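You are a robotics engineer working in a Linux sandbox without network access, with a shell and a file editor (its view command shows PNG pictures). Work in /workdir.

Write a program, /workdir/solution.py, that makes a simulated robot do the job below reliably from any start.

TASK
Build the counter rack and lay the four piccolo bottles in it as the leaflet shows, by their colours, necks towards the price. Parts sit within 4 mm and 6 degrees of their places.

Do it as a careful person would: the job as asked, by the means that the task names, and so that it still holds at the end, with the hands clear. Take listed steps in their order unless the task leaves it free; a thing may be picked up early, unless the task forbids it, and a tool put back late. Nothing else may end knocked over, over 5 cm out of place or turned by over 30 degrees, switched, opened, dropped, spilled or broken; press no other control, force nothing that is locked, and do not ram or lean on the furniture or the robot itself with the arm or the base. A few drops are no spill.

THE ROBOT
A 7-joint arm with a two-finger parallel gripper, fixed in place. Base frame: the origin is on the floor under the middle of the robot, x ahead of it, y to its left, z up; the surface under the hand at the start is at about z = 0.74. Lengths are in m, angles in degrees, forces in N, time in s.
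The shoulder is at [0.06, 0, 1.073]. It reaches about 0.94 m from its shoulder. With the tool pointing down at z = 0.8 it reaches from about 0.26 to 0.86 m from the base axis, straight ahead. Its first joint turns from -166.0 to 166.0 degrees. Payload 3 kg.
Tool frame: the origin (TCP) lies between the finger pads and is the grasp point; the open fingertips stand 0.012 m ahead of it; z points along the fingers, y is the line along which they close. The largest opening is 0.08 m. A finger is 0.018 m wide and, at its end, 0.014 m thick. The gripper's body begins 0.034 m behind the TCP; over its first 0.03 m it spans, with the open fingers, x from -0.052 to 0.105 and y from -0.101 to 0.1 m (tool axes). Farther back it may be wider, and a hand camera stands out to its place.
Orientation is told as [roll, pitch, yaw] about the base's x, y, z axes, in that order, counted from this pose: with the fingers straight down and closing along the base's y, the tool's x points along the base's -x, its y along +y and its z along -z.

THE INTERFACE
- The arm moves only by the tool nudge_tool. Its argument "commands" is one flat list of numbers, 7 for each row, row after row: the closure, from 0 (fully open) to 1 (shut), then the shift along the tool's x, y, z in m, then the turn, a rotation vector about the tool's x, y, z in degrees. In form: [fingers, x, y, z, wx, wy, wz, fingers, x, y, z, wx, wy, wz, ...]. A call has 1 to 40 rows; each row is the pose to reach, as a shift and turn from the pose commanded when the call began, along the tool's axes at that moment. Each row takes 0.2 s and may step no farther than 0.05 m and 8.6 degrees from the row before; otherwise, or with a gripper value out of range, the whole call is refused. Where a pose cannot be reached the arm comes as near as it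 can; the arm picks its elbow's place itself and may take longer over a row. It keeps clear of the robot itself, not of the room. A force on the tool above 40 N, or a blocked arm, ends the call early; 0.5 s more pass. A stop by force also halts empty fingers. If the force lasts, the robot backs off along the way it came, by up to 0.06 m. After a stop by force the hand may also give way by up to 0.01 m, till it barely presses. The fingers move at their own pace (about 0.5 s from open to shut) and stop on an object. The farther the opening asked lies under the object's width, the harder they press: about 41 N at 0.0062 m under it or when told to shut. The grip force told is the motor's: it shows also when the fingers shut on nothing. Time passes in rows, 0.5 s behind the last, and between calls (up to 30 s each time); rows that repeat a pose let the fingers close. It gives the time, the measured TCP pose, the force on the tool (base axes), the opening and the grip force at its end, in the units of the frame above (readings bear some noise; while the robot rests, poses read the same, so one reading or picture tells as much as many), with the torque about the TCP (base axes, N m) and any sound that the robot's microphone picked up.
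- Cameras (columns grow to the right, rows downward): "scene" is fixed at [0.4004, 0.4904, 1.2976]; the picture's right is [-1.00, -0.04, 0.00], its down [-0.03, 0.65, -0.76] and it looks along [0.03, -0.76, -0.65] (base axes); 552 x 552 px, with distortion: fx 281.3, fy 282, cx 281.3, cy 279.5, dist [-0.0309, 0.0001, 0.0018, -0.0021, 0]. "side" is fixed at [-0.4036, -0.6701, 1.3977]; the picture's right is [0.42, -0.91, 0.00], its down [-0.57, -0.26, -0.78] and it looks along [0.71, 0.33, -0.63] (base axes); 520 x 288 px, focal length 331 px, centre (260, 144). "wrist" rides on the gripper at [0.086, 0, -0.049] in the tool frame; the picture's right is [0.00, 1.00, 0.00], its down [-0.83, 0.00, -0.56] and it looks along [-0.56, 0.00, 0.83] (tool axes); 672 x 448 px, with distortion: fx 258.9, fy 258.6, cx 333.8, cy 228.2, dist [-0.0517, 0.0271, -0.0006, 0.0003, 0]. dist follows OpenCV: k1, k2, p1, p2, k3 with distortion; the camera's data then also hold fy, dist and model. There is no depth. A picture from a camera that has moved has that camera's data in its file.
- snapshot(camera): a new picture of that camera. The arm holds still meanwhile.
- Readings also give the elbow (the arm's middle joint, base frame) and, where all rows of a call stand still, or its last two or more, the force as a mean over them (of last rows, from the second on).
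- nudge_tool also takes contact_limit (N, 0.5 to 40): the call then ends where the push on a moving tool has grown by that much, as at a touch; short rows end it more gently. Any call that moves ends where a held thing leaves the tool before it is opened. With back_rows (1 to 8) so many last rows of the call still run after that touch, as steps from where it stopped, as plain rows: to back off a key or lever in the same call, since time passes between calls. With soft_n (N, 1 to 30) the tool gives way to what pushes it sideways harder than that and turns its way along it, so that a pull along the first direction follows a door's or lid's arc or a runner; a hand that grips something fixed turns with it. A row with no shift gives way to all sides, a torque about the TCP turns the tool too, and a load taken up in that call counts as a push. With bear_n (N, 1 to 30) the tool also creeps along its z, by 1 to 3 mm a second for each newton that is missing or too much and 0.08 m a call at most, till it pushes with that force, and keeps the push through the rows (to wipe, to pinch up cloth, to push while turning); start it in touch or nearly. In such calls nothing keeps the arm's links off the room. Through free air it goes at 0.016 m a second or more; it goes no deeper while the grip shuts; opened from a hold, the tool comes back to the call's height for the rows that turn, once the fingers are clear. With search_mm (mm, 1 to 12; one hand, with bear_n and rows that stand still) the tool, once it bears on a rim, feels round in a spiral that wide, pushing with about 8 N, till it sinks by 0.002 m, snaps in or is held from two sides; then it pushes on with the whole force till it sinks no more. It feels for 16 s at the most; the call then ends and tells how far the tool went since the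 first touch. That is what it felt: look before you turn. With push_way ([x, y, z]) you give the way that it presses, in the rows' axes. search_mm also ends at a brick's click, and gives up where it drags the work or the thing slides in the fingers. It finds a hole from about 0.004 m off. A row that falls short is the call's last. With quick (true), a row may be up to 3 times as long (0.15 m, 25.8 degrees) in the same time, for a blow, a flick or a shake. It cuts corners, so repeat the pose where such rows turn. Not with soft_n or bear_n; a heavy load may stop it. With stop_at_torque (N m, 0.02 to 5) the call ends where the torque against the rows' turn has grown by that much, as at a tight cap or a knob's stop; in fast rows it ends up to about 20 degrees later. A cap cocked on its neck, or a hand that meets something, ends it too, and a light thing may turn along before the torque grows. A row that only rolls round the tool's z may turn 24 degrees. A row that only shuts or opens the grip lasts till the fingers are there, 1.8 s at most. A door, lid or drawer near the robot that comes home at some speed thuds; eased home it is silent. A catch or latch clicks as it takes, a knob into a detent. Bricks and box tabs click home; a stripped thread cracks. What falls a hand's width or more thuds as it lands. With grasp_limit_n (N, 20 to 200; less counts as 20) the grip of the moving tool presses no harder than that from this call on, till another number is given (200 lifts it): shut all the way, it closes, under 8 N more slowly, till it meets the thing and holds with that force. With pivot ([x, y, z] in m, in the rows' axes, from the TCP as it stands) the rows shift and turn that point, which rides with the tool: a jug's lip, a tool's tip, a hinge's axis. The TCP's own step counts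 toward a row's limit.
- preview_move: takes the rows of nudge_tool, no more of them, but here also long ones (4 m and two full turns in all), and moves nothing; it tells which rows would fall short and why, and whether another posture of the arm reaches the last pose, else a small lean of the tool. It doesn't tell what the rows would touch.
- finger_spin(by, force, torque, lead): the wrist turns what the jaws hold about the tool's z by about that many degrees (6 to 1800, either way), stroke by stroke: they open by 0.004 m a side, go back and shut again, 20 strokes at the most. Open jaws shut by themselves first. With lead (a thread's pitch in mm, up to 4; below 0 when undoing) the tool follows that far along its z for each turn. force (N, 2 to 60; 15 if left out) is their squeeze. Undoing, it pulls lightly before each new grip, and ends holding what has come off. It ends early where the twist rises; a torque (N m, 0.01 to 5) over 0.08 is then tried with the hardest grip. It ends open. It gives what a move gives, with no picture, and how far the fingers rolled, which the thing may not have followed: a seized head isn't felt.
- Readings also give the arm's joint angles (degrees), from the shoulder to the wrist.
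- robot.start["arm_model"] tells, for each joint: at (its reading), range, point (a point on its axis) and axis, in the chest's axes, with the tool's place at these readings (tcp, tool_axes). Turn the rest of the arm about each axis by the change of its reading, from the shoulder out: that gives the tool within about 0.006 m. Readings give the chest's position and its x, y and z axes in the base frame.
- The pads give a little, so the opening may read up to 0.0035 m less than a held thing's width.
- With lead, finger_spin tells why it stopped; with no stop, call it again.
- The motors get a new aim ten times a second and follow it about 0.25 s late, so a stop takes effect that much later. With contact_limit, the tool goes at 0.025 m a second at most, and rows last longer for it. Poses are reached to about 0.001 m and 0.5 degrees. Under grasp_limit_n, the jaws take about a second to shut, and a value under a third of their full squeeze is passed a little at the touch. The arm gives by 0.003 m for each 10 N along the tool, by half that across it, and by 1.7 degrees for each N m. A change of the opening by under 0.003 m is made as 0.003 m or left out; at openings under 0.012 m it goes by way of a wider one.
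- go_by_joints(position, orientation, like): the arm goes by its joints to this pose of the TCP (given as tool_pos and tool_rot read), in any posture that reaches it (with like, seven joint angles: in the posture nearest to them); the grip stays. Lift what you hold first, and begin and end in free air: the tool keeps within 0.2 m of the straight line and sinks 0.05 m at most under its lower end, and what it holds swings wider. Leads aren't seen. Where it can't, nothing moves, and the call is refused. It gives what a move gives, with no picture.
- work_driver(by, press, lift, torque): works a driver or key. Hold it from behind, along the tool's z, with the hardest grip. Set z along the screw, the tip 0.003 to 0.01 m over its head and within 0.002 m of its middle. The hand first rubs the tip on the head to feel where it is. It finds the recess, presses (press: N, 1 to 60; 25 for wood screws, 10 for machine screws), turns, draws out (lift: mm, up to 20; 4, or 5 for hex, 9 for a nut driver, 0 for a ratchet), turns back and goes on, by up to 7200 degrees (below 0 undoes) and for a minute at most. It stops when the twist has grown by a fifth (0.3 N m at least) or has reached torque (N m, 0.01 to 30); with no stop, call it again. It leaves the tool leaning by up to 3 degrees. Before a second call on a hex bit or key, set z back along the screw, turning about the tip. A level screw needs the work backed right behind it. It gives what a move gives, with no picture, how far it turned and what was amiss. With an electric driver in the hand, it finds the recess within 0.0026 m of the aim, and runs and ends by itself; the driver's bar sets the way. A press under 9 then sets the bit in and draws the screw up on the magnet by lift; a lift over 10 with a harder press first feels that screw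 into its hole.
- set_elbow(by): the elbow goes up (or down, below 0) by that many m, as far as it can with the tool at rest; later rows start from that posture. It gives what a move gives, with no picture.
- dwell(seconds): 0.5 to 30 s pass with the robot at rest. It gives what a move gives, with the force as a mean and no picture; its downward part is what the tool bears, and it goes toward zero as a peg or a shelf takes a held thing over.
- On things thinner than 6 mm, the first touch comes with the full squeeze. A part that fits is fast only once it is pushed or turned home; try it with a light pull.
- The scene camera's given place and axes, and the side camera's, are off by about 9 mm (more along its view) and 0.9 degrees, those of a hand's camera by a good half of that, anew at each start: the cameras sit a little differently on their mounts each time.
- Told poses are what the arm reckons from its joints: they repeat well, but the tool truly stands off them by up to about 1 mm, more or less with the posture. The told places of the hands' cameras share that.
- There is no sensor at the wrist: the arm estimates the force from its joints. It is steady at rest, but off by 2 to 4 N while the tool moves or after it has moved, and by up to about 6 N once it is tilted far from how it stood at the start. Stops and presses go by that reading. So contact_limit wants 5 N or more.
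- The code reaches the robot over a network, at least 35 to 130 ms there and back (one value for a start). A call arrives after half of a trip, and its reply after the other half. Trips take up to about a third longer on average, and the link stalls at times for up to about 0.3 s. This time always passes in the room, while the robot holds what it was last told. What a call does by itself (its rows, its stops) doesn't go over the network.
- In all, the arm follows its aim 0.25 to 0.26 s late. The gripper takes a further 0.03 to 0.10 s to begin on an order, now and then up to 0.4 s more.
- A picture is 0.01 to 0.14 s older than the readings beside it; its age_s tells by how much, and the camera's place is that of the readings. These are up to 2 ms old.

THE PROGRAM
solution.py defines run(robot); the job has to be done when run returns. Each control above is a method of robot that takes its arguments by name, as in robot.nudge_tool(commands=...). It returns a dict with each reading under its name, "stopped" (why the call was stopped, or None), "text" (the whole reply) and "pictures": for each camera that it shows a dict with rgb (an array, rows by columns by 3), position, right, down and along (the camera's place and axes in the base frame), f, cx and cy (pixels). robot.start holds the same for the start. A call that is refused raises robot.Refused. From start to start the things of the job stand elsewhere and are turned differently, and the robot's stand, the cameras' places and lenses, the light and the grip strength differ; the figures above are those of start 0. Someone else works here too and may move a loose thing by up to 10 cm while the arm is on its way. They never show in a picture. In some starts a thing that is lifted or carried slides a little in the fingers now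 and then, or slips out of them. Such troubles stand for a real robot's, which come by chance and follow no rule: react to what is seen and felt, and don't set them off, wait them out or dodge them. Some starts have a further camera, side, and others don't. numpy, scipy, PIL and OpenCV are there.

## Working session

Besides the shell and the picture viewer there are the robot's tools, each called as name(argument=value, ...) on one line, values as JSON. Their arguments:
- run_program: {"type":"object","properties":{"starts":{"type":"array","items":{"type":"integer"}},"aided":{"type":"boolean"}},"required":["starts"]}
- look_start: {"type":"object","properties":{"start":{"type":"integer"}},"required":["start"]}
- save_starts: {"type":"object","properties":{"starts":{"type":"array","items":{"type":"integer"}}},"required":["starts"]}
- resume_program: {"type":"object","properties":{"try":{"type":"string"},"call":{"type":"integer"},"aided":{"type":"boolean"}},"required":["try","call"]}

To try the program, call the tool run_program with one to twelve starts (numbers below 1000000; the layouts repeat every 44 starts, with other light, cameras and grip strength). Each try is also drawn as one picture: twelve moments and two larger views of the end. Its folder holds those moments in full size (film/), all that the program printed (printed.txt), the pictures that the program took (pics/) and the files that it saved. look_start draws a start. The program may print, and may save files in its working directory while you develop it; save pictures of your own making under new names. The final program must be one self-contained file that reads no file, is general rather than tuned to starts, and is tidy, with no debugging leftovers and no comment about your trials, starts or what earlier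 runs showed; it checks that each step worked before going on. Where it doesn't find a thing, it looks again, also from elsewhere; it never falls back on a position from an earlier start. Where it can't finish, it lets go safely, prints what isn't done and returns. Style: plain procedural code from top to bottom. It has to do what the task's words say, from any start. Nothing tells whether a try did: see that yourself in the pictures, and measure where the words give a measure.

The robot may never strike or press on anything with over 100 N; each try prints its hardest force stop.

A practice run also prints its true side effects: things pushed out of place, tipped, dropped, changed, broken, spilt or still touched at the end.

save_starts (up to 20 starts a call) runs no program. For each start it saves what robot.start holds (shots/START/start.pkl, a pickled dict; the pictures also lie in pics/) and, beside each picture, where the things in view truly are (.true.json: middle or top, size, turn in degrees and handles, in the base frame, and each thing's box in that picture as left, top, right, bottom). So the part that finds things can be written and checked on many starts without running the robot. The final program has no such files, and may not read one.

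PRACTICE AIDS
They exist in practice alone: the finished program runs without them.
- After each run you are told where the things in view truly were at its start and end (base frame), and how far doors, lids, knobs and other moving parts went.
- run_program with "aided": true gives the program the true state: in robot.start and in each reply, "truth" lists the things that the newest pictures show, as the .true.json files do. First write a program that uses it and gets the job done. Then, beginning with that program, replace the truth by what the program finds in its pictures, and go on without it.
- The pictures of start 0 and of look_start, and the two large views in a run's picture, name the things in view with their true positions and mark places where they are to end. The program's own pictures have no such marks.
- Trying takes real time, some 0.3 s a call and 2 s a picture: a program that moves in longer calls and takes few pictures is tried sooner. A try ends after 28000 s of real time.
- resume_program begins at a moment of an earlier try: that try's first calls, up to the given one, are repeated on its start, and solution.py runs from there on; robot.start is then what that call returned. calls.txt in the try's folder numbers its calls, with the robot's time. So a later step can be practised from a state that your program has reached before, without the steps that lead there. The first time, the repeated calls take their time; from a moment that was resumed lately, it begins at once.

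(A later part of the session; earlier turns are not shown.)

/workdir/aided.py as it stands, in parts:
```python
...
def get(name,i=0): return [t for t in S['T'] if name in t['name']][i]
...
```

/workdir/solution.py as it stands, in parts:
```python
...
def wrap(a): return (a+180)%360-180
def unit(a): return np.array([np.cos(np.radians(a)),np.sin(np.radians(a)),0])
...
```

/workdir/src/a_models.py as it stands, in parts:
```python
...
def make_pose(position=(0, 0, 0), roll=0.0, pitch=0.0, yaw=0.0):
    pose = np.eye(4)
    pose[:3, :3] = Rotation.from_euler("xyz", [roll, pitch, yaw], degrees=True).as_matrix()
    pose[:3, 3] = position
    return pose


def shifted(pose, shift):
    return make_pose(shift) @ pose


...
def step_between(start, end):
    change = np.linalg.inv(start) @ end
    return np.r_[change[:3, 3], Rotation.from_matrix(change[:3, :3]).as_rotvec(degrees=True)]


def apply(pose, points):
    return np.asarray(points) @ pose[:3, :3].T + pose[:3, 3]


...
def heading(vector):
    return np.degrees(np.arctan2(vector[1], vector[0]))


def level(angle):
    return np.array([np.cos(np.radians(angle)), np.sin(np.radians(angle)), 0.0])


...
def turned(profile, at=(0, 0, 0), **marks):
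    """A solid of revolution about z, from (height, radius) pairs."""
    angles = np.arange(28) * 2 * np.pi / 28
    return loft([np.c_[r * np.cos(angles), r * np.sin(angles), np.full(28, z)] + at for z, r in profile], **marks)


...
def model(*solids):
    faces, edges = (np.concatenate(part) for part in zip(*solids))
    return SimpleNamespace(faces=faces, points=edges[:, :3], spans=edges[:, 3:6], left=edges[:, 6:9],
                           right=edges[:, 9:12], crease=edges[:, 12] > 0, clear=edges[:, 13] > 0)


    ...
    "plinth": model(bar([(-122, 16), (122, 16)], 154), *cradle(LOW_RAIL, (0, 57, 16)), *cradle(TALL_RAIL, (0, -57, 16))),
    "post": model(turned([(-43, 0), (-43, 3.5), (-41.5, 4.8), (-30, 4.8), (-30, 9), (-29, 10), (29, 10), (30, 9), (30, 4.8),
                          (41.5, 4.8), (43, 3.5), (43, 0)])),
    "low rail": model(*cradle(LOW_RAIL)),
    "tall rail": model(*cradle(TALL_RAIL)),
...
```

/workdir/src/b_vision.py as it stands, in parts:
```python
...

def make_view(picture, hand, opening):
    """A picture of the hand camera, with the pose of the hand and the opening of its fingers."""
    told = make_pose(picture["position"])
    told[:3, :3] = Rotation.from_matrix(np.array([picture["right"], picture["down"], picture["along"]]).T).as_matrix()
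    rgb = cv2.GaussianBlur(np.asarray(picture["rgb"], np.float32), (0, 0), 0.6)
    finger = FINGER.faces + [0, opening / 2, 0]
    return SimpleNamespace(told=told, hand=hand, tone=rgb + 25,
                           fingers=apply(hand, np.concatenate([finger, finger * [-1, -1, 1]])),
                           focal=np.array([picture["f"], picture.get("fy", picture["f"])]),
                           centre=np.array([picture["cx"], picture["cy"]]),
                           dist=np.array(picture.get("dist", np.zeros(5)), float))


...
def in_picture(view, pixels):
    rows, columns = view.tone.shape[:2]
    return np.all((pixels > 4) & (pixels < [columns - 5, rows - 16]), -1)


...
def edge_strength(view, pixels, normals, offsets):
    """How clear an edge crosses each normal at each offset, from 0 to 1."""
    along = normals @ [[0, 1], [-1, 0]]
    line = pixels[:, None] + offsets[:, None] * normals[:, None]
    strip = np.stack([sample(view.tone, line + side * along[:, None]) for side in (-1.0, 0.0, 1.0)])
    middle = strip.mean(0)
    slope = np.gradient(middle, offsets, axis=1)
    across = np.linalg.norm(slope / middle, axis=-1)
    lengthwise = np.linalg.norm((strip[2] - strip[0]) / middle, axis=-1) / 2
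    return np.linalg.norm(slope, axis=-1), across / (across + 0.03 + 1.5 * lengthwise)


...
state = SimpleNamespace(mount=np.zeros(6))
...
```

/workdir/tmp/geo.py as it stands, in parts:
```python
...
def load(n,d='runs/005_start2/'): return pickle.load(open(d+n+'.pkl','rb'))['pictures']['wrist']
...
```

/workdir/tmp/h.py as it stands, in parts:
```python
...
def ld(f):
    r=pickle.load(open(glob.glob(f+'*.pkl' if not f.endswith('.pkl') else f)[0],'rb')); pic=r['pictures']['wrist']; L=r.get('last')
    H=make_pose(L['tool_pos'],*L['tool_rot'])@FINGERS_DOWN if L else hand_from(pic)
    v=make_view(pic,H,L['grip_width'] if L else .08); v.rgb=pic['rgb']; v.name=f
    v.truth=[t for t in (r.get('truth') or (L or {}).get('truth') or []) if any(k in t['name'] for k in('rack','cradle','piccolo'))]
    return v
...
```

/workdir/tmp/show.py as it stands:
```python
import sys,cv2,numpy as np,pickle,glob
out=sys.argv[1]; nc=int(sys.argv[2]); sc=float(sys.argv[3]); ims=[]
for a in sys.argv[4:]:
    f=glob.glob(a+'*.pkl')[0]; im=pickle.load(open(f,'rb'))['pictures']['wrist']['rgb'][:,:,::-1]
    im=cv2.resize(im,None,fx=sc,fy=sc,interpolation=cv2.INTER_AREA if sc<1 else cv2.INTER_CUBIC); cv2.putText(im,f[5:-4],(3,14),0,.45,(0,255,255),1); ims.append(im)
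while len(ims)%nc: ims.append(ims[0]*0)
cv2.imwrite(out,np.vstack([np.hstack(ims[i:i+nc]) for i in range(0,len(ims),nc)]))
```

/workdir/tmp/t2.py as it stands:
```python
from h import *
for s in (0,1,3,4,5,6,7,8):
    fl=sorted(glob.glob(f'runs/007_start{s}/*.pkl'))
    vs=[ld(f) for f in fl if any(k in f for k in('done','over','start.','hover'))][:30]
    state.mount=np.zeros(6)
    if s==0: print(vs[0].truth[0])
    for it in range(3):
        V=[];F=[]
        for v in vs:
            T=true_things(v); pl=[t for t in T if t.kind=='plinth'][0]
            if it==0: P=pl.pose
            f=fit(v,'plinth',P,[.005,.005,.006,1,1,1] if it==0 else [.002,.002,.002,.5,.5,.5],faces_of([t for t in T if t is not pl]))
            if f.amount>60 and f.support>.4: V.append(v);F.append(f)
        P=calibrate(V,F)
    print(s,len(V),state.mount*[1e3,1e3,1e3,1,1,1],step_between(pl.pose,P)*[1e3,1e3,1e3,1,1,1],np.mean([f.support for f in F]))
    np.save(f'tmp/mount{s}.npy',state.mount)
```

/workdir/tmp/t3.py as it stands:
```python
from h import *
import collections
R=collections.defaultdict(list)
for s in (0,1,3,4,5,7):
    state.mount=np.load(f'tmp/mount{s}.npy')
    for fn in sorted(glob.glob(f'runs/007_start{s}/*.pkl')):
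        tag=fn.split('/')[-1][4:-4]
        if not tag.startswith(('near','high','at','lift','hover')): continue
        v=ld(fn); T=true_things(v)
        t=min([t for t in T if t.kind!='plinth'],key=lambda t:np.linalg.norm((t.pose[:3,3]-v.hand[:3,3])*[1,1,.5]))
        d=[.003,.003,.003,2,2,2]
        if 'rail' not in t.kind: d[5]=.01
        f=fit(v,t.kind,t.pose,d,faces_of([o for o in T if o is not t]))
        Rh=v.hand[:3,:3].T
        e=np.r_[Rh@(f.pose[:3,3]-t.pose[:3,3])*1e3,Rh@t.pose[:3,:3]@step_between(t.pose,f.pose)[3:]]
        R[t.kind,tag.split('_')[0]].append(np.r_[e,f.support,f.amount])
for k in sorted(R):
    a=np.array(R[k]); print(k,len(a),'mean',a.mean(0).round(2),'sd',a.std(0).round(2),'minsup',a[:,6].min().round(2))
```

View /workdir/tmp/a.png

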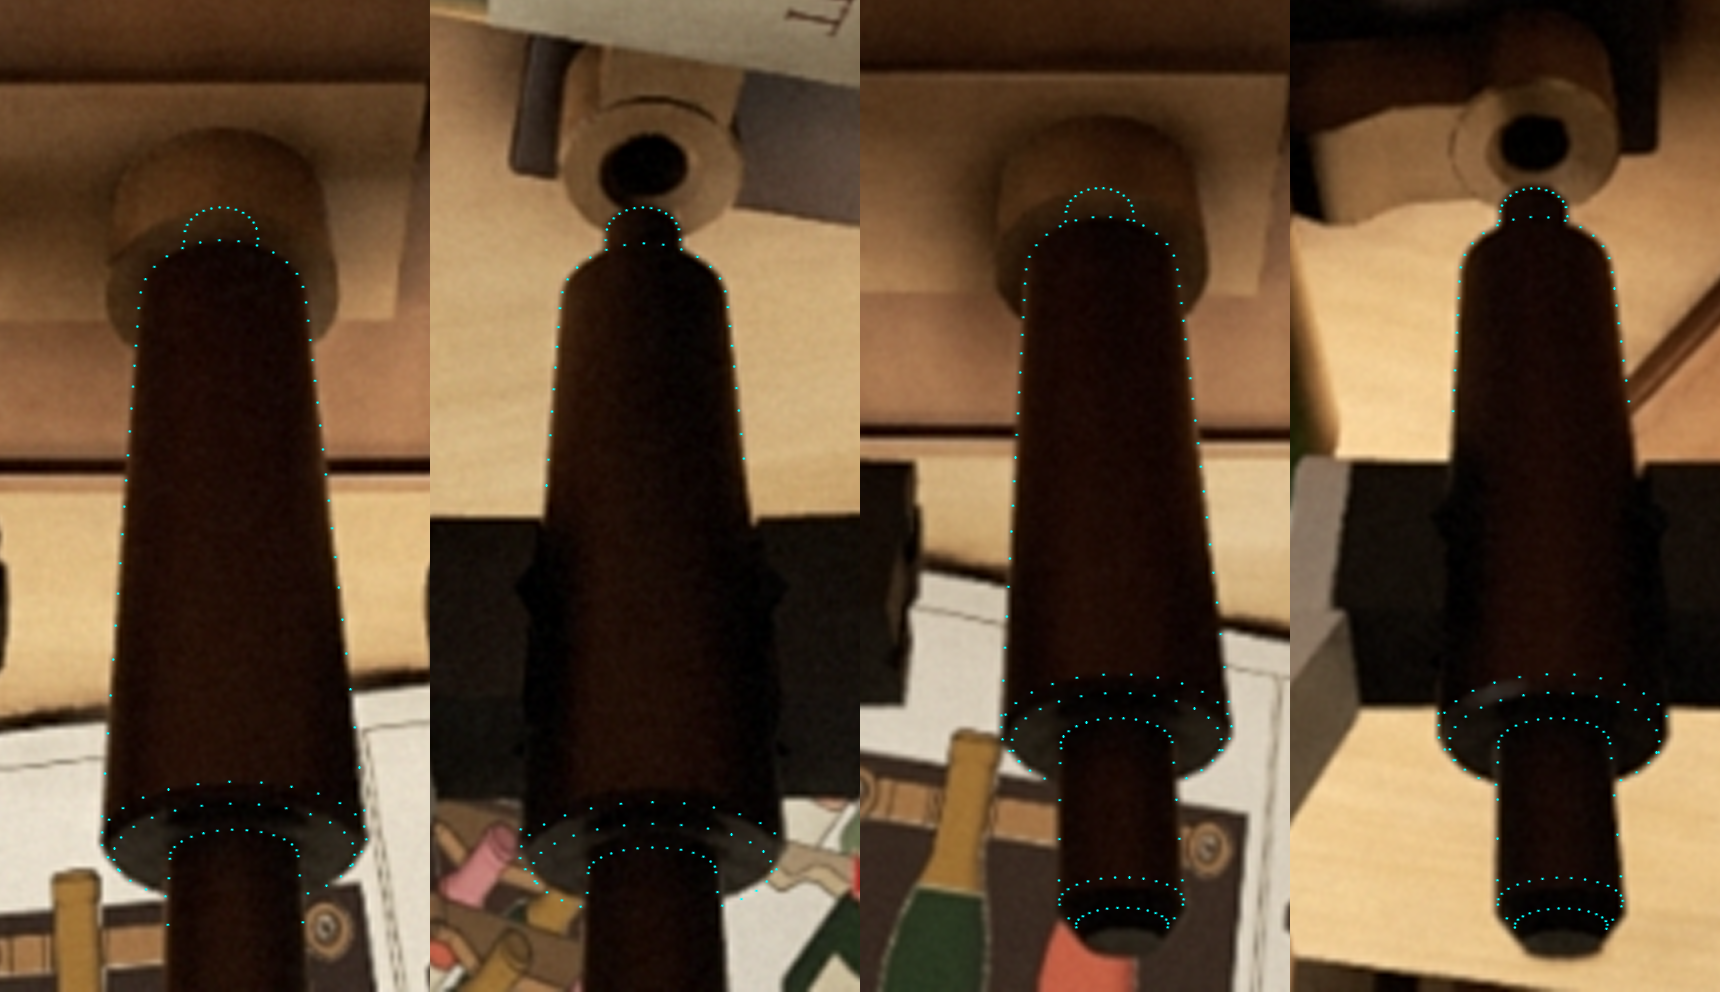

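```bash
cd /workdir && python - <<'E'
s=open('src/b_vision.py').read()
s=s.replace('''    rgb = cv2.GaussianBlur(np.asarray(picture["rgb"], np.float32), (0, 0), 0.6)
''','''    light = cv2.GaussianBlur(np.asarray(picture["rgb"], np.float32) ** 2, (0, 0), 0.6) + 700
''')
s=s.replace("tone=rgb + 25,","light=light,").replace("view.tone","view.light")
s=s.replace("across = np.linalg.norm(slope / middle, axis=-1)","across = np.linalg.norm(slope / middle, axis=-1) / 2")
s=s.replace("np.linalg.norm((strip[2] - strip[0]) / middle, axis=-1) / 2","np.linalg.norm((strip[2] - strip[0]) / middle, axis=-1) / 4")
open('src/b_vision.py','w').write(s)
s=open('src/a_models.py').read()
a=s.index('    "post": model('); b=s.index('    "low rail"')
s=s[:a]+'''    "post": model(turned([(-43, 0), (-43, 3.2), (-40.5, 4.8), (-30, 4.8), (-30, 8.5), (-28.5, 10), (28.5, 10), (30, 8.5),
                          (30, 4.8), (40.5, 4.8), (43, 3.2), (43, 0)])),
'''+s[b:]
open('src/a_models.py','w').write(s)
E
python tmp/t2.py | tail -8; python tmp/t3.py
```

```text
0 29 [-2.048 -3.736  4.329 -0.198  0.387 -0.214] [-1.112 -1.462  0.188  0.02  -0.181 -0.089] 0.6936701919410069
1 29 [ 4.552  1.234 -5.44   0.083  0.203  0.414] [-0.009 -1.407  0.041  0.121  0.28  -0.054] 0.7149074098688252
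3 30 [-1.391  1.424 -5.169  0.161  0.304  0.111] [ 0.519 -1.878 -0.146 -0.051 -0.344  0.458] 0.6622808430517763
4 30 [-6.242 -2.722 -7.463 -0.174  0.307 -0.346] [-0.77   1.209  0.094  0.054  0.062  0.151] 0.7222718321016465
5 30 [-0.011 -1.398 -3.847  0.003 -0.252 -0.596] [-0.787  0.906  0.014  0.206  0.414 -0.41 ] 0.7067023616743447
6 23 [-3.177 -0.734 -1.159 -0.269  0.545  0.148] [-0.295  1.846 -0.098  0.059 -0.301 -0.122] 0.6886273077999302
7 28 [-0.559  3.236  4.699 -0.268  0.235 -0.113] [-1.457 -0.091 -0.059  0.02  -0.077  0.284] 0.6756250803574674
8 12 [ 5.025 -2.154 -2.752 -0.74  -0.067  0.243] [ 1.162 -1.388 -0.032  0.015  0.054  0.249] 0.6546305571529395
('green bottle', 'at') 12 mean [-0.31 -0.32 -0.01  0.    0.47 -0.06  0.6  81.64] sd [ 1.22  1.02  0.76  0.    0.73  0.31  0.06 19.68] minsup 0.53
('green bottle', 'high') 12 mean [ -0.44  -0.33   0.55  -0.     0.6    0.09   0.67 101.57] sd [1.26 1.12 0.47 0.   0.19 0.26 0.04 8.69] minsup 0.61
('green bottle', 'hover') 11 mean [ 0.86  0.3  -0.46  0.    0.02  0.17  0.59 77.95] sd [1.43 0.54 0.96 0.   0.62 0.43 0.03 6.07] minsup 0.53
('green bottle', 'lift') 12 mean [-0.48 -0.42 -0.43 -0.    0.25 -0.11  0.6  80.56] sd [ 1.4   0.97  0.45  0.    0.47  0.32  0.06 16.05] minsup 0.51
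('green bottle', 'near') 12 mean [ -0.39  -0.3   -0.44   0.     0.44  -0.01   0.71 123.77] sd [1.32 1.01 0.31 0.   0.12 0.3  0.04 6.  ] minsup 0.67
('low rail', 'at') 6 mean [  0.38   0.27  -0.67   0.04  -0.23  -0.09   0.67 145.29] sd [ 1.09  1.27  0.26  0.27  0.35  0.37  0.04 17.01] minsup 0.58
('low rail', 'high') 6 mean [  0.94   0.28   0.85  -0.03  -0.16  -0.02   0.75 187.11] sd [ 0.87  1.23  0.85  0.12  0.25  0.48  0.03 10.66] minsup 0.69
('low rail', 'hover') 6 mean [ -0.61   0.13  -0.8   -0.12  -0.34   0.02   0.65 129.98] sd [ 0.8   1.18  0.45  0.6   0.46  0.24  0.07 27.7 ] minsup 0.52
('low rail', 'lift') 6 mean [ -0.14   0.25  -0.87   0.01  -0.41  -0.02   0.6  121.48] sd [ 1.05  1.07  0.35  0.39  0.35  0.29  0.08 10.4 ] minsup 0.47
('low rail', 'near') 6 mean [  1.33   0.18   0.27   0.01   0.54  -0.09   0.73 244.34] sd [ 0.6   1.23  1.52  0.21  1.35  0.38  0.08 28.56] minsup 0.55
('pink bottle', 'at') 12 mean [-0.66 -0.37 -0.2   0.    0.    0.05  0.6  78.6 ] sd [1.11 0.82 0.99 0.   0.74 0.44 0.04 6.02] minsup 0.51
('pink bottle', 'high') 12 mean [ -0.3   -0.23   0.36  -0.     0.36   0.07   0.72 111.35] sd [1.25 0.92 0.79 0.   0.49 0.25 0.04 7.5 ] minsup 0.63
('pink bottle', 'hover') 12 mean [ 1.18  0.46 -0.16  0.    0.35  0.    0.57 74.08] sd [1.27 0.68 1.21 0.01 1.2  0.34 0.04 6.35] minsup 0.51
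('pink bottle', 'lift') 12 mean [-0.3  -0.51 -0.59  0.   -0.13  0.04  0.6  76.52] sd [1.42 0.72 0.7  0.   0.64 0.41 0.04 5.64] minsup 0.52
('pink bottle', 'near') 12 mean [ -0.4   -0.48  -0.28   0.     0.36   0.03   0.72 126.29] sd [1.29 0.85 0.25 0.   0.07 0.29 0.05 3.28] minsup 0.67
('post', 'at') 24 mean [-0.65  0.24 -0.28  0.03  0.15 -0.    0.63 97.75] sd [1.13 1.11 0.45 0.06 0.28 0.   0.04 4.17] minsup 0.55
('post', 'high') 24 mean [-0.28 -0.04 -0.24  0.11  0.11  0.    0.7  52.53] sd [1.09 1.21 0.38 0.07 0.17 0.   0.03 2.68] minsup 0.63
('post', 'hover') 24 mean [-0.41  0.17 -0.23  0.1   0.03 -0.    0.54 69.78] sd [1.41 1.26 0.68 0.36 1.26 0.   0.05 5.22] minsup 0.45
('post', 'lift') 24 mean [-0.92  0.31  0.01  0.08  0.43  0.    0.56 71.93] sd [1.16 1.11 0.74 0.4  0.82 0.   0.04 6.09] minsup 0.47
('post', 'near') 24 mean [-0.66  0.23 -0.13 -0.01  0.07 -0.    0.66 69.58] sd [1.   1.18 0.35 0.11 0.18 0.   0.02 3.45] minsup 0.61
('tall rail', 'at') 6 mean [  0.43  -0.1   -0.33   0.02   0.27  -0.31   0.68 144.79] sd [ 1.06  1.02  0.3   0.13  0.36  0.08  0.05 22.48] minsup 0.59
('tall rail', 'high') 6 mean [  0.39  -0.14  -0.01  -0.14   0.1   -0.31   0.75 201.63] sd [ 1.15  0.94  0.38  0.16  0.08  0.06  0.04 12.23] minsup 0.68
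('tall rail', 'hover') 6 mean [ -0.53   0.16  -0.35  -0.    -0.16   0.08   0.69 147.26] sd [ 0.59  1.44  0.08  0.34  0.19  0.2   0.04 15.72] minsup 0.65
('tall rail', 'lift') 6 mean [  0.95  -0.27  -0.69  -0.15   0.11  -0.09   0.71 149.7 ] sd [ 0.95  1.1   0.33  0.32  0.1   0.3   0.03 17.17] minsup 0.68
('tall rail', 'near') 6 mean [  0.64  -0.13  -0.13  -0.05   0.2   -0.32   0.76 269.77] sd [ 1.07  1.06  0.54  0.08  0.39  0.05  0.03 16.05] minsup 0.7
```

```bash
cd /workdir && python - <<'E'
import json,glob,numpy as np,collections
D=collections.defaultdict(list)
for s in range(32):
    seen={}
    for f in glob.glob(f'shots/{s}/**/*.true.json',recursive=True):
        j=json.load(open(f)); j=j if isinstance(j,list) else j.get('things',j)
        for t in j:
            c=t.get('centre') or t.get('top'); seen[(t['name'],tuple(c))]=t
    for (n,c),t in seen.items(): D[n].append((np.hypot(c[0],c[1]),np.degrees(np.arctan2(c[1],c[0])),c[2]))
for n,a in D.items():
    a=np.array(a); print(n,len(a),a.min(0).round(2),a.max(0).round(2))
import pickle
st=pickle.load(open('shots/3/start.pkl','rb')); print(st.keys()); print({k:v for k,v in st['pictures']['wrist'].items() if k!='rgb'}); print(st['tool_pos'],st['tool_rot']); print(st['arm_model'])
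print([ (np.round(pickle.load(open(f'shots/{s}/start.pkl','rb'))['tool_pos'],2).tolist()) for s in range(0,32,3)])
E
```

```text
rack plinth 32 [  0.48 -43.38   0.77] [ 0.67 53.06  0.77]
rack post 128 [  0.59 -81.82   0.8 ] [ 0.86 33.06  0.8 ]
low cradle rail 32 [  0.52 -79.43   0.76] [ 0.74 25.39  0.76]
tall cradle rail 32 [  0.46 -84.88   0.77] [ 0.66 20.38  0.77]
piccolo bottle 128 [  0.47 -13.4    0.78] [ 0.85 89.9   0.78]
parts board 30 [  0.53 -75.15   0.75] [ 0.73 82.03  0.75]
leaflet 4 [  0.78 -46.67   0.87] [ 0.9  46.87  0.87]
dict_keys(['stopped', 'text', 't', 'tool_pos', 'tool_rot', 'wrist_force', 'ft_torque', 'grip_width', 'gripper_force', 'joint angles', 'elbow', 'chest position', 'chest axes', 'pictures', 'arm_model'])
{'position': array([0.0965, 0.3429, 1.1251]), 'right': array([-1.1e-03,  1.0e+00, -6.0e-04]), 'down': array([0.8277, 0.0012, 0.5612]), 'along': array([ 5.612e-01,  1.000e-04, -8.277e-01]), 'f': 258.9, 'cx': 333.8, 'cy': 228.2, 'fy': 258.6, 'dist': array([-0.0517,  0.0271, -0.0006,  0.0003,  0.    ]), 'model': 'radial', 'age_s': 0.025}
[0.1829, 0.3421, 1.0758] [0.0, 0.0, 0.0]
{'at': [69.95, -33.3, 0.24, 150.09, 0.18, 63.21, 70.04], 'range': [[-164.0, 164.0], [-99.0, 99.0], [-164.0, 164.0], [6.0, 174.0], [-164.0, 164.0], [-33.0, 179.0], [-209.0, 119.0]], 'point': [[0.06, 0.0, 0.0], [0.06, 0.0, 0.0], [0.0005, -0.163, 0.2641], [0.0238, -0.0981, 0.3094], [0.1531, 0.2592, 0.21], [0.1531, 0.2592, 0.21], [0.1831, 0.342, 0.103]], 'axis': [[0.0, 0.0, 1.0], [-0.9394, 0.3429, 0.0], [-0.1883, -0.5158, 0.8358], [-0.9405, 0.3397, -0.0023], [0.3042, 0.8393, -0.4507], [-0.9401, 0.341, 0.0005], [-0.0005, 0.0003, -1.0]], 'slides': [False, False, False, False, False, False, False], 'tcp': [0.183, 0.342, 0.003], 'tool_axes': [[-1.0, -0.0004, 0.0005], [-0.0004, 1.0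, 0.0003], [-0.0005, 0.0003, -1.0]]}
[[0.47, -0.07, 1.01], [0.18, 0.34, 1.08], [0.14, 0.36, 0.99], [0.45, 0.22, 1.0], [-0.01, 0.44, 1.02], [0.51, 0.02, 1.07], [0.39, 0.15, 1.01], [0.52, -0.0, 1.0], [0.45, 0.07, 1.02], [0.28, 0.37, 1.03], [0.1, 0.39, 1.02]]
```

```bash
cd /workdir && cat > src/c_motion.py <<'E'


# ---------------------------------------------------------------- moving the hand

SHOULDER = np.array([0.06, 0.0, 1.073])
OPEN = 0.08


def tool_pose(position, yaw, pitch=0.0, roll=0.0):
    return make_pose(position, roll, pitch, yaw) @ FINGERS_DOWN


def tool_angles(pose):
    return Rotation.from_matrix((pose @ FINGERS_DOWN)[:3, :3]).as_euler("xyz", degrees=True)


def azimuth(position):
    return heading(position - SHOULDER)


def note(reply):
    state.reading = reply
    state.hand = make_pose(reply["tool_pos"], *reply["tool_rot"]) @ FINGERS_DOWN
    return reply


def path_to(goal, stride):
    """Poses on the straight way to a goal, turning the way round that the wrist allows."""
    start, first, last = state.hand[:3, 3], tool_angles(state.hand), tool_angles(goal)
    wound = azimuth(start) - state.reading["joint angles"][6]
    first[2] = wound + wrap(first[2] - wound)
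    last[2] = first[2] + wrap(last[2] - first[2])
    twist = last[2] - azimuth(goal[:3, 3]) - 47
    if abs(twist) > 187:
        last[2] -= 360 * np.sign(twist)
    count = int(max(np.linalg.norm(goal[:3, 3] - start) / stride, np.linalg.norm(last - first) / 7.5)) + 1
    return [make_pose(start + (goal[:3, 3] - start) * share, *(first + (last - first) * share)) @ FINGERS_DOWN
            for share in np.arange(1, count + 1) / count]


def rows_for(poses):
    return [float(value) for pose in poses for value in (1 - state.opening / OPEN, *step_between(state.hand, pose))]


def is_at(goal, distance, angle):
    miss = step_between(state.hand, goal)
    return np.linalg.norm(miss[:3]) < distance and np.linalg.norm(miss[3:]) < angle


def move(goal, stride=0.04, exact=False, **limits):
    """Moves the hand straight to a pose and tells whether it got there."""
    misses = 0
    while misses < 3:
        poses = path_to(goal, stride)[:21]
        if note(state.robot.nudge_tool(commands=rows_for(poses + poses[-1:]), **limits))["stopped"]:
            return False
        if is_at(goal, *((0.0005, 0.25) if exact else (0.005, 1.5))):
            return True
        misses += len(poses) < 21 or not is_at(poses[-1], 0.02, 5)
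    return is_at(goal, 0.002, 1)


def set_fingers(opening):
    state.opening = opening
    return note(state.robot.nudge_tool(commands=rows_for([state.hand] * 3)))["grip_width"]


def look():
    picture = state.robot.snapshot(camera="wrist")["pictures"]["wrist"]
    return make_view(picture, state.reading["grip_width"])


def viewpoint(target, distance, yaw, pitch):
    """The pose of the hand from which the camera sees a point a little above the middle of its picture."""
    pose = tool_pose((0, 0, 0), yaw, pitch)
    return shifted(pose, target - apply(pose @ state.lens, distance * unit(np.array([0, -0.2, 1]))))
E
python - <<'E'
s=open('/workdir/src/b_vision.py').read()
a=s.index('def make_view'); b=s.index('    light = cv2')
s=s[:a]+'''def told_pose(picture):
    pose = make_pose(picture["position"])
    pose[:3, :3] = Rotation.from_matrix(np.array([picture["right"], picture["down"], picture["along"]]).T).as_matrix()
    return pose


def make_view(picture, opening):
    """A picture of the hand camera, with the pose of the hand and the outline of its fingers."""
    told = told_pose(picture)
    hand = told @ np.linalg.inv(state.lens)
'''+s[b:]
open('/workdir/src/b_vision.py','w').write(s)
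s=open('/workdir/tmp/h.py').read()
s=s.replace("v=make_view(pic,H,L['grip_width'] if L else .08)","state.lens=r['lens'] if 'lens' in r else np.linalg.inv(H)@told_pose(pic); v=make_view(pic,L['grip_width'] if L else .08)")
open('/workdir/tmp/h.py','w').write(s)
E
cat > tmp/devhook.py <<'E'


import pickle as _pickle, time as _time
_log=open('log.txt','w',buffering=1); _dev=SimpleNamespace(n=0,truth=None)
np.set_printoptions(suppress=True,linewidth=250,precision=3)
def log(*a): print(*a,file=_log)
class _Spy:
    def __init__(s,r): s.r=r; s.start=r.start; s.Refused=r.Refused; s.calls=0
    def __getattr__(s,name):
        def call(**kw):
            s.calls+=1
            r=getattr(s.r,name)(**kw)
            if r.get('truth'): _dev.truth=r['truth']
            if name=='snapshot':
                _dev.n+=1
                d={'pictures':r['pictures'],'truth':r.get('truth'),'lens':state.lens,'mount':state.mount,'last':{k:v for k,v in state.reading.items() if k not in('pictures','arm_model')}}
                _pickle.dump(d,open(f'{_dev.n:03d}.pkl','wb')); log(f'[{s.calls}] pic',_dev.n)
            elif name=='preview_move': log(f'[{s.calls}] preview',{k:v for k,v in r.items() if k not in('truth','pictures')})
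            else:
                extra=[l for l in r['text'].split('\n') if l.split(':')[0] not in r and not l.startswith('stops so')]
                log(f'[{s.calls}] t',r['t'],len(kw.get('commands',[]))//7,{k:v for k,v in kw.items() if k!='commands'} or '',r['tool_pos'],r['tool_rot'],'F',r['wrist_force'],'w',r['grip_width'],'q',r['joint angles'],r['stopped'] or '',extra or '')
            return r
        return call
E
cat > tmp/collect.py <<'E'
def run(robot):
    state.robot=_Spy(robot); note(robot.start); state.opening=OPEN
    state.lens=np.linalg.inv(state.hand)@told_pose(robot.start['pictures']['wrist'])
    az=[-66,-22,22,66]
    if azimuth(state.hand[:3,3])>0: az=az[::-1]
    move(shifted(state.hand,UP*(1.12-state.hand[2,3])))
    if abs(azimuth(state.hand[:3,3])-az[0])>60: move(tool_pose(level(np.mean([az[0],azimuth(state.hand[:3,3])]))*.5+UP*1.12,az[0]/2))
    for a in az:
        log(move(viewpoint(level(a)*0.62+UP*TABLE,0.48,a,15))); look()
    t=[t for t in _dev.truth if 'plinth' in t['name']] or [t for t in robot.start['truth'] if 'plinth' in t['name']]
    c=np.array(t[0]['centre']); a=azimuth(c)
    for d,y,p in ((.3,0,15),(.25,-70,0),(.25,110,20)):
        log(move(viewpoint(c,d,a+y,p))); look()
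    for g in (tool_pose(c+UP*.1,a+230),tool_pose(c+UP*.1,a-125),tool_pose(level(a)*.95+UP*.8,a),tool_pose(c+UP*.1,a,69)):
        try: state.robot.preview_move(commands=rows_for(path_to(g,.1)[:40]))
        except Exception as e: log('refused',e)
E
cat src/[a-y]_*.py tmp/devhook.py tmp/collect.py > solution.py; python -c "import ast;ast.parse(open('/workdir/solution.py').read())"
```

```text
(no output)
```

run_program(starts=[53,54,55,56,57,58], aided=true)

```text
start 53: the program ran to its end; ended at 31 s after 21 calls; force stops 0; side effects: none; picture: runs/008_start53/film.png
truly, at the start (base frame, m): rack plinth middle [0.441, 0.424, 0.767], turned -130.0 degrees; rack post middle [0.651, 0.292, 0.798], turned -46.0 degrees; rack post middle [0.693, 0.249, 0.798], turned -46.0 degrees; rack post middle [0.735, 0.206, 0.798], turned -46.0 degrees; rack post middle [0.777, 0.163, 0.798], turned -46.0 degrees; low cradle rail middle [0.65, 0.165, 0.762], turned -46.0 degrees; tall cradle rail middle [0.575, 0.113, 0.768], turned 157.0 degrees; piccolo bottle middle [0.17, 0.597, 0.775], turned 49.0 degrees; piccolo bottle middle [0.121, 0.542, 0.775], turned 49.0 degrees; piccolo bottle middle [0.219, 0.653, 0.775], turned 49.0 degrees; piccolo bottle middle [0.268, 0.708, 0.775], turned 49.0 degrees; parts board middle [0.643, 0.158, 0.754], turned -46.0 degrees
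truly, at the end (base frame, m): rack plinth middle [0.441, 0.424, 0.767], turned -130.0 degrees; rack post middle [0.651, 0.292, 0.798], turned -46.0 degrees; rack post middle [0.693, 0.249, 0.798], turned -46.0 degrees; rack post middle [0.735, 0.206, 0.798], turned -46.0 degrees; rack post middle [0.777, 0.163, 0.798], turned -46.0 degrees; low cradle rail middle [0.65, 0.165, 0.762], turned -46.0 degrees; tall cradle rail middle [0.575, 0.113, 0.768], turned 157.0 degrees; piccolo bottle middle [0.17, 0.597, 0.775], turned 49.0 degrees; piccolo bottle middle [0.121, 0.542, 0.775], turned 49.0 degrees; piccolo bottle middle [0.219, 0.653, 0.775], turned 49.0 degrees; piccolo bottle middle [0.268, 0.708, 0.775], turned 49.0 degrees; parts board middle [0.195, 0.623, 0.747], turned -41.0 degrees; leaflet middle [0.72, 0.54, 0.873], turned -49.0 degrees; parts board middle [0.643, 0.158, 0.754], turned -46.0 degrees

start 54: the program ran to its end; ended at 30 s after 21 calls; force stops 0; side effects: none; picture: runs/008_start54/film.png
truly, at the start (base frame, m): rack plinth middle [0.366, 0.414, 0.767], turned 10.0 degrees; rack post middle [0.635, 0.353, 0.798], turned -45.0 degrees; rack post middle [0.677, 0.311, 0.798], turned -45.0 degrees; rack post middle [0.72, 0.268, 0.798], turned -45.0 degrees; rack post middle [0.763, 0.226, 0.798], turned -45.0 degrees; low cradle rail middle [0.636, 0.225, 0.762], turned -45.0 degrees; tall cradle rail middle [0.572, 0.161, 0.768], turned -45.0 degrees; piccolo bottle middle [0.149, 0.626, 0.775], turned 41.0 degrees; piccolo bottle middle [0.093, 0.578, 0.775], turned 41.0 degrees; piccolo bottle middle [0.204, 0.675, 0.775], turned 41.0 degrees; piccolo bottle middle [0.259, 0.724, 0.775], turned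 41.0 degrees; parts board middle [0.176, 0.648, 0.747], turned -49.0 degrees
truly, at the end (base frame, m): rack plinth middle [0.366, 0.414, 0.767], turned 10.0 degrees; rack post middle [0.635, 0.353, 0.798], turned -45.0 degrees; rack post middle [0.677, 0.311, 0.798], turned -45.0 degrees; rack post middle [0.72, 0.268, 0.798], turned -45.0 degrees; rack post middle [0.763, 0.226, 0.798], turned -45.0 degrees; low cradle rail middle [0.636, 0.225, 0.762], turned -45.0 degrees; tall cradle rail middle [0.572, 0.161, 0.768], turned -45.0 degrees; piccolo bottle middle [0.149, 0.626, 0.775], turned 41.0 degrees; piccolo bottle middle [0.093, 0.578, 0.775], turned 41.0 degrees; piccolo bottle middle [0.204, 0.675, 0.775], turned 41.0 degrees; piccolo bottle middle [0.259, 0.724, 0.775], turned 41.0 degrees; parts board middle [0.176, 0.648, 0.747], turned -49.0 degrees; leaflet middle [0.605, 0.666, 0.873], turned -46.0 degrees; parts board middle [0.629, 0.218, 0.754], turned -45.0 degrees

start 55: the program ran to its end; ended at 31 s after 21 calls; force stops 0; side effects: none; picture: runs/008_start55/film.png
truly, at the start (base frame, m): rack plinth middle [0.364, 0.344, 0.767], turned -3.0 degrees; rack post middle [0.619, 0.243, 0.798], turned -36.0 degrees; rack post middle [0.668, 0.208, 0.798], turned -36.0 degrees; rack post middle [0.716, 0.172, 0.798], turned -36.0 degrees; rack post middle [0.765, 0.137, 0.798], turned -36.0 degrees; low cradle rail middle [0.611, 0.092, 0.762], turned -42.0 degrees; tall cradle rail middle [0.586, 0.045, 0.768], turned -36.0 degrees; piccolo bottle middle [0.11, 0.577, 0.775], turned 56.0 degrees; piccolo bottle middle [0.068, 0.516, 0.775], turned 56.0 degrees; piccolo bottle middle [0.151, 0.638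, 0.775], turned 56.0 degrees; piccolo bottle middle [0.193, 0.699, 0.775], turned 56.0 degrees; parts board middle [0.131, 0.605, 0.747], turned -34.0 degrees
truly, at the end (base frame, m): rack plinth middle [0.364, 0.344, 0.767], turned -3.0 degrees; rack post middle [0.619, 0.243, 0.798], turned -36.0 degrees; rack post middle [0.668, 0.208, 0.798], turned -36.0 degrees; rack post middle [0.716, 0.172, 0.798], turned -36.0 degrees; rack post middle [0.765, 0.137, 0.798], turned -36.0 degrees; low cradle rail middle [0.611, 0.092, 0.762], turned -42.0 degrees; tall cradle rail middle [0.586, 0.045, 0.768], turned -36.0 degrees; piccolo bottle middle [0.11, 0.577, 0.775], turned 56.0 degrees; piccolo bottle middle [0.068, 0.516, 0.775], turned 56.0 degrees; piccolo bottle middle [0.151, 0.638, 0.775], turned 56.0 degrees; piccolo bottle middle [0.193, 0.699, 0.775], turned 56.0 degrees; parts board middle [0.131, 0.605, 0.747], turned -34.0 degrees; leaflet middle [0.629, 0.565, 0.873], turned -43.0 degrees

start 56: the program ran to its end; ended at 30 s after 21 calls; force stops 0; side effects: none; picture: runs/008_start56/film.png
truly, at the start (base frame, m): rack plinth middle [0.303, 0.403, 0.767], turned -97.0 degrees; rack post middle [0.58, 0.321, 0.798], turned -55.0 degrees; rack post middle [0.614, 0.272, 0.798], turned -55.0 degrees; rack post middle [0.648, 0.222, 0.798], turned -55.0 degrees; rack post middle [0.683, 0.173, 0.798], turned -55.0 degrees; low cradle rail middle [0.557, 0.195, 0.762], turned -55.0 degrees; tall cradle rail middle [0.484, 0.144, 0.768], turned -55.0 degrees; piccolo bottle middle [0.061, 0.631, 0.775], turned 36.0 degrees; piccolo bottle middle [0.001, 0.588, 0.775], turned 36.0 degrees; piccolo bottle middle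 [0.122, 0.674, 0.775], turned 36.0 degrees; piccolo bottle middle [0.182, 0.717, 0.775], turned 36.0 degrees; parts board middle [0.549, 0.19, 0.754], turned -55.0 degrees
truly, at the end (base frame, m): rack plinth middle [0.303, 0.403, 0.767], turned -97.0 degrees; rack post middle [0.58, 0.321, 0.798], turned -55.0 degrees; rack post middle [0.614, 0.272, 0.798], turned -55.0 degrees; rack post middle [0.648, 0.222, 0.798], turned -55.0 degrees; rack post middle [0.683, 0.173, 0.798], turned -55.0 degrees; low cradle rail middle [0.557, 0.195, 0.762], turned -55.0 degrees; tall cradle rail middle [0.484, 0.144, 0.768], turned -55.0 degrees; piccolo bottle middle [0.061, 0.631, 0.775], turned 36.0 degrees; piccolo bottle middle [0.001, 0.588, 0.775], turned 36.0 degrees; piccolo bottle middle [0.122, 0.674, 0.775], turned 36.0 degrees; piccolo bottle middle [0.182, 0.717, 0.775], turned 36.0 degrees; parts board middle [0.091, 0.65, 0.747], turned -54.0 degrees; leaflet middle [0.474, 0.728, 0.873], turned -46.0 degrees; parts board middle [0.549, 0.19, 0.754], turned -55.0 degrees

start 57: the program ran to its end; ended at 31 s after 21 calls; force stops 0; side effects: none; picture: runs/008_start57/film.png
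truly, at the start (base frame, m): rack plinth middle [0.369, 0.439, 0.767], turned 141.0 degrees; rack post middle [0.6, 0.342, 0.798], turned -48.0 degrees; rack post middle [0.64, 0.297, 0.798], turned -48.0 degrees; rack post middle [0.68, 0.253, 0.798], turned -48.0 degrees; rack post middle [0.72, 0.208, 0.798], turned -48.0 degrees; low cradle rail middle [0.593, 0.215, 0.762], turned -48.0 degrees; tall cradle rail middle [0.526, 0.155, 0.768], turned -48.0 degrees; piccolo bottle middle [0.141, 0.647, 0.775], turned 44.0 degrees; piccolo bottle middle [0.088, 0.596, 0.775], turned 44.0 degrees; piccolo bottle middle [0.195, 0.698, 0.775], turned 44.0 degrees; piccolo bottle middle [0.248, 0.749, 0.775], turned 44.0 degrees; parts board middle [0.168, 0.67, 0.747], turned -46.0 degrees
truly, at the end (base frame, m): rack plinth middle [0.369, 0.439, 0.767], turned 141.0 degrees; rack post middle [0.6, 0.342, 0.798], turned -48.0 degrees; rack post middle [0.64, 0.297, 0.798], turned -48.0 degrees; rack post middle [0.68, 0.253, 0.798], turned -48.0 degrees; rack post middle [0.72, 0.208, 0.798], turned -48.0 degrees; low cradle rail middle [0.593, 0.215, 0.762], turned -48.0 degrees; tall cradle rail middle [0.526, 0.155, 0.768], turned -48.0 degrees; piccolo bottle middle [0.141, 0.647, 0.775], turned 44.0 degrees; piccolo bottle middle [0.088, 0.596, 0.775], turned 44.0 degrees; piccolo bottle middle [0.195, 0.698, 0.775], turned 44.0 degrees; piccolo bottle middle [0.248, 0.749, 0.775], turned 44.0 degrees; parts board middle [0.168, 0.67, 0.747], turned -46.0 degrees; leaflet middle [0.652, 0.595, 0.873], turned -48.0 degrees; parts board middle [0.586, 0.208, 0.754], turned -48.0 degrees

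start 58: the program ran to its end; ended at 30 s after 21 calls; force stops 0; side effects: none; picture: runs/008_start58/film.png
truly, at the start (base frame, m): rack plinth middle [0.448, 0.37, 0.767], turned -12.0 degrees; rack post middle [0.698, 0.292, 0.798], turned -44.0 degrees; rack post middle [0.741, 0.25, 0.798], turned -44.0 degrees; rack post middle [0.784, 0.208, 0.798], turned -44.0 degrees; rack post middle [0.827, 0.166, 0.798], turned -44.0 degrees; low cradle rail middle [0.699, 0.165, 0.762], turned -44.0 degrees; tall cradle rail middle [0.612, 0.115, 0.768], turned -76.0 degrees; piccolo bottle middle [0.147, 0.605, 0.775], turned 53.0 degrees; piccolo bottle middle [0.103, 0.545, 0.775], turned 53.0 degrees; piccolo bottle middle [0.192, 0.664, 0.775], turned 53.0 degrees; piccolo bottle middle [0.236, 0.723, 0.775], turned 53.0 degrees; leaflet middle [0.605, 0.653, 0.873], turned -45.0 degrees; parts board middle [0.17, 0.632, 0.747], turned -37.0 degrees; parts board middle [0.692, 0.157, 0.754], turned -44.0 degrees
truly, at the end (base frame, m): rack plinth middle [0.448, 0.37, 0.767], turned -12.0 degrees; rack post middle [0.698, 0.292, 0.798], turned -44.0 degrees; rack post middle [0.741, 0.25, 0.798], turned -44.0 degrees; rack post middle [0.784, 0.208, 0.798], turned -44.0 degrees; rack post middle [0.827, 0.166, 0.798], turned -44.0 degrees; low cradle rail middle [0.699, 0.165, 0.762], turned -44.0 degrees; tall cradle rail middle [0.612, 0.115, 0.768], turned -76.0 degrees; piccolo bottle middle [0.147, 0.605, 0.775], turned 53.0 degrees; piccolo bottle middle [0.103, 0.545, 0.775], turned 53.0 degrees; piccolo bottle middle [0.192, 0.664, 0.775], turned 53.0 degrees; piccolo bottle middle [0.236, 0.723, 0.775], turned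 53.0 degrees; leaflet middle [0.605, 0.653, 0.873], turned -45.0 degrees; parts board middle [0.17, 0.632, 0.747], turned -37.0 degrees; parts board middle [0.692, 0.157, 0.754], turned -44.0 degrees
```

```bash
cd /workdir && cut -c1-900 runs/008_start53/log.txt; python tmp/show.py tmp/a.png 3 0.75 runs/008_start55/00{1,2,3,4,5,6,7} runs/008_start58/00{2,3}
```

```text
[1] t 1.2 3  [0.3799, 0.1499, 1.1198] [0.0, 0.0, 0.0] F [0.4, 0.1, 0.8] w 0.08 q [23.3, -37.1, 1.5, 146.2, 1.0, 70.8, 24.2]  
[2] t 4.3 13  [0.2558, 0.5716, 1.1455] [0.0, 15.0, 66.0] F [-0.8, -0.7, -0.2] w 0.08 q [50.0, 20.6, 25.9, 79.8, -6.4, 96.4, 9.7]  
True
[3] pic 1
[4] t 7.7 13  [0.5811, 0.2332, 1.1452] [0.0, 14.9, 22.1] F [-0.6, 0.7, 0.7] w 0.08 q [20.2, 12.0, 4.2, 89.7, -0.3, 93.2, 2.4]  
True
[5] pic 2
[6] t 10.9 13  [0.5792, -0.2354, 1.1455] [0.0, 15.0, -22.0] F [-0.9, 0.9, 1.0] w 0.08 q [-7.5, 12.5, -18.9, 89.8, 2.9, 93.4, -4.8]  
True
[7] pic 3
[8] t 14.2 13  [0.2529, -0.5713, 1.1458] [0.1, 15.0, -65.9] F [-0.1, -0.9, 3.2] w 0.08 q [-37.4, 23.6, -43.1, 79.9, 12.5, 97.2, -14.1]  
True
[9] pic 4
[10] t 19.2 22  [0.4184, 0.2188, 1.0263] [0.2, 15.3, 22.5] F [-1.3, -0.9, -0.7] w 0.08 q [19.2, -10.3, 10.9, 134.6, 4.2, 70.7, 5.2]  
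[11] t 21.3 7  [0.4618, 0.4471, 0.9939] [-0.4, 15.0, 48.2] F [0.1, 0.3, -0.6] w 0.08 q [30.9, 23.2, 20.0, 97.6, -7.8, 75.7, 5.1]  
True
[12] pic 5
[13] t 24.2 11  [0.4319, 0.4261, 0.9487] [0.2, 0.1, -22.2] F [0.9, 0.5, 2.2] w 0.08 q [36.3, 12.1, 12.8, 122.6, -3.5, 45.5, 73.4]  
True
[14] pic 6
[15] t 29.2 22  [0.3984, 0.4419, 0.9415] [0.4, 16.8, 129.3] F [0.2, -1.2, 0.8] w 0.08 q [29.7, 15.7, 28.0, 119.5, -28.3, 55.8, -54.1]  
[16] t 30.8 5  [0.3919, 0.4449, 0.9398] [-0.2, 20.3, 158.3] F [0.9, -0.4, 0.7] w 0.08 q [28.1, 12.2, 29.7, 126.6, -37.9, 45.1, -73.5]  
True
[17] pic 7
[18] preview {'stopped': None, 'text': 'every row is in reach', 'every row is in reach': ''}
[19] preview {'stopped': None, 'text': 'would fall short: row 25, 26, 27, 28, 29 (row 25: joint 7 at its end (1 is at the shoulder); short by 0.0 m and 32.0 degrees; another posture of the arm reaches the last pose)', 'would fall short': 'row 25, 26, 27, 28, 29 (row 25: joint 7 at its end (1 is at the shoulder); short by 0.0 m and 32.0 degrees; another posture of the arm reaches the last pose)'}
[20] preview {'stopped': None, 'text': 'would fall short: row 10, 11, 12, 13, 14, 15 (row 10: the arm is stretched; short by 0.007 m and 2.0 degrees; no clear posture reaches the last pose from here)', 'would fall short': 'row 10, 11, 12, 13, 14, 15 (row 10: the arm is stretched; short by 0.007 m and 2.0 degrees; no clear posture reaches the last pose from here)'}
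[21] preview {'stopped': None, 'text': 'would fall short: row 17 (row 17: the arm is stretched; short by 0.007 m and 8.0 degrees; no clear posture reaches the last pose from here; it does with the tool turned by [21.0, -9.0, -20.0] degrees about the base axes)', 'would fall short': 'row 17 (row 17: the arm is stretched; short by 0.007 m and 8.0 degrees; no clear posture reaches the last pose from here; it does with the tool turned by [21.0, -9.0, -20.0] degrees about the base axes)'}
```

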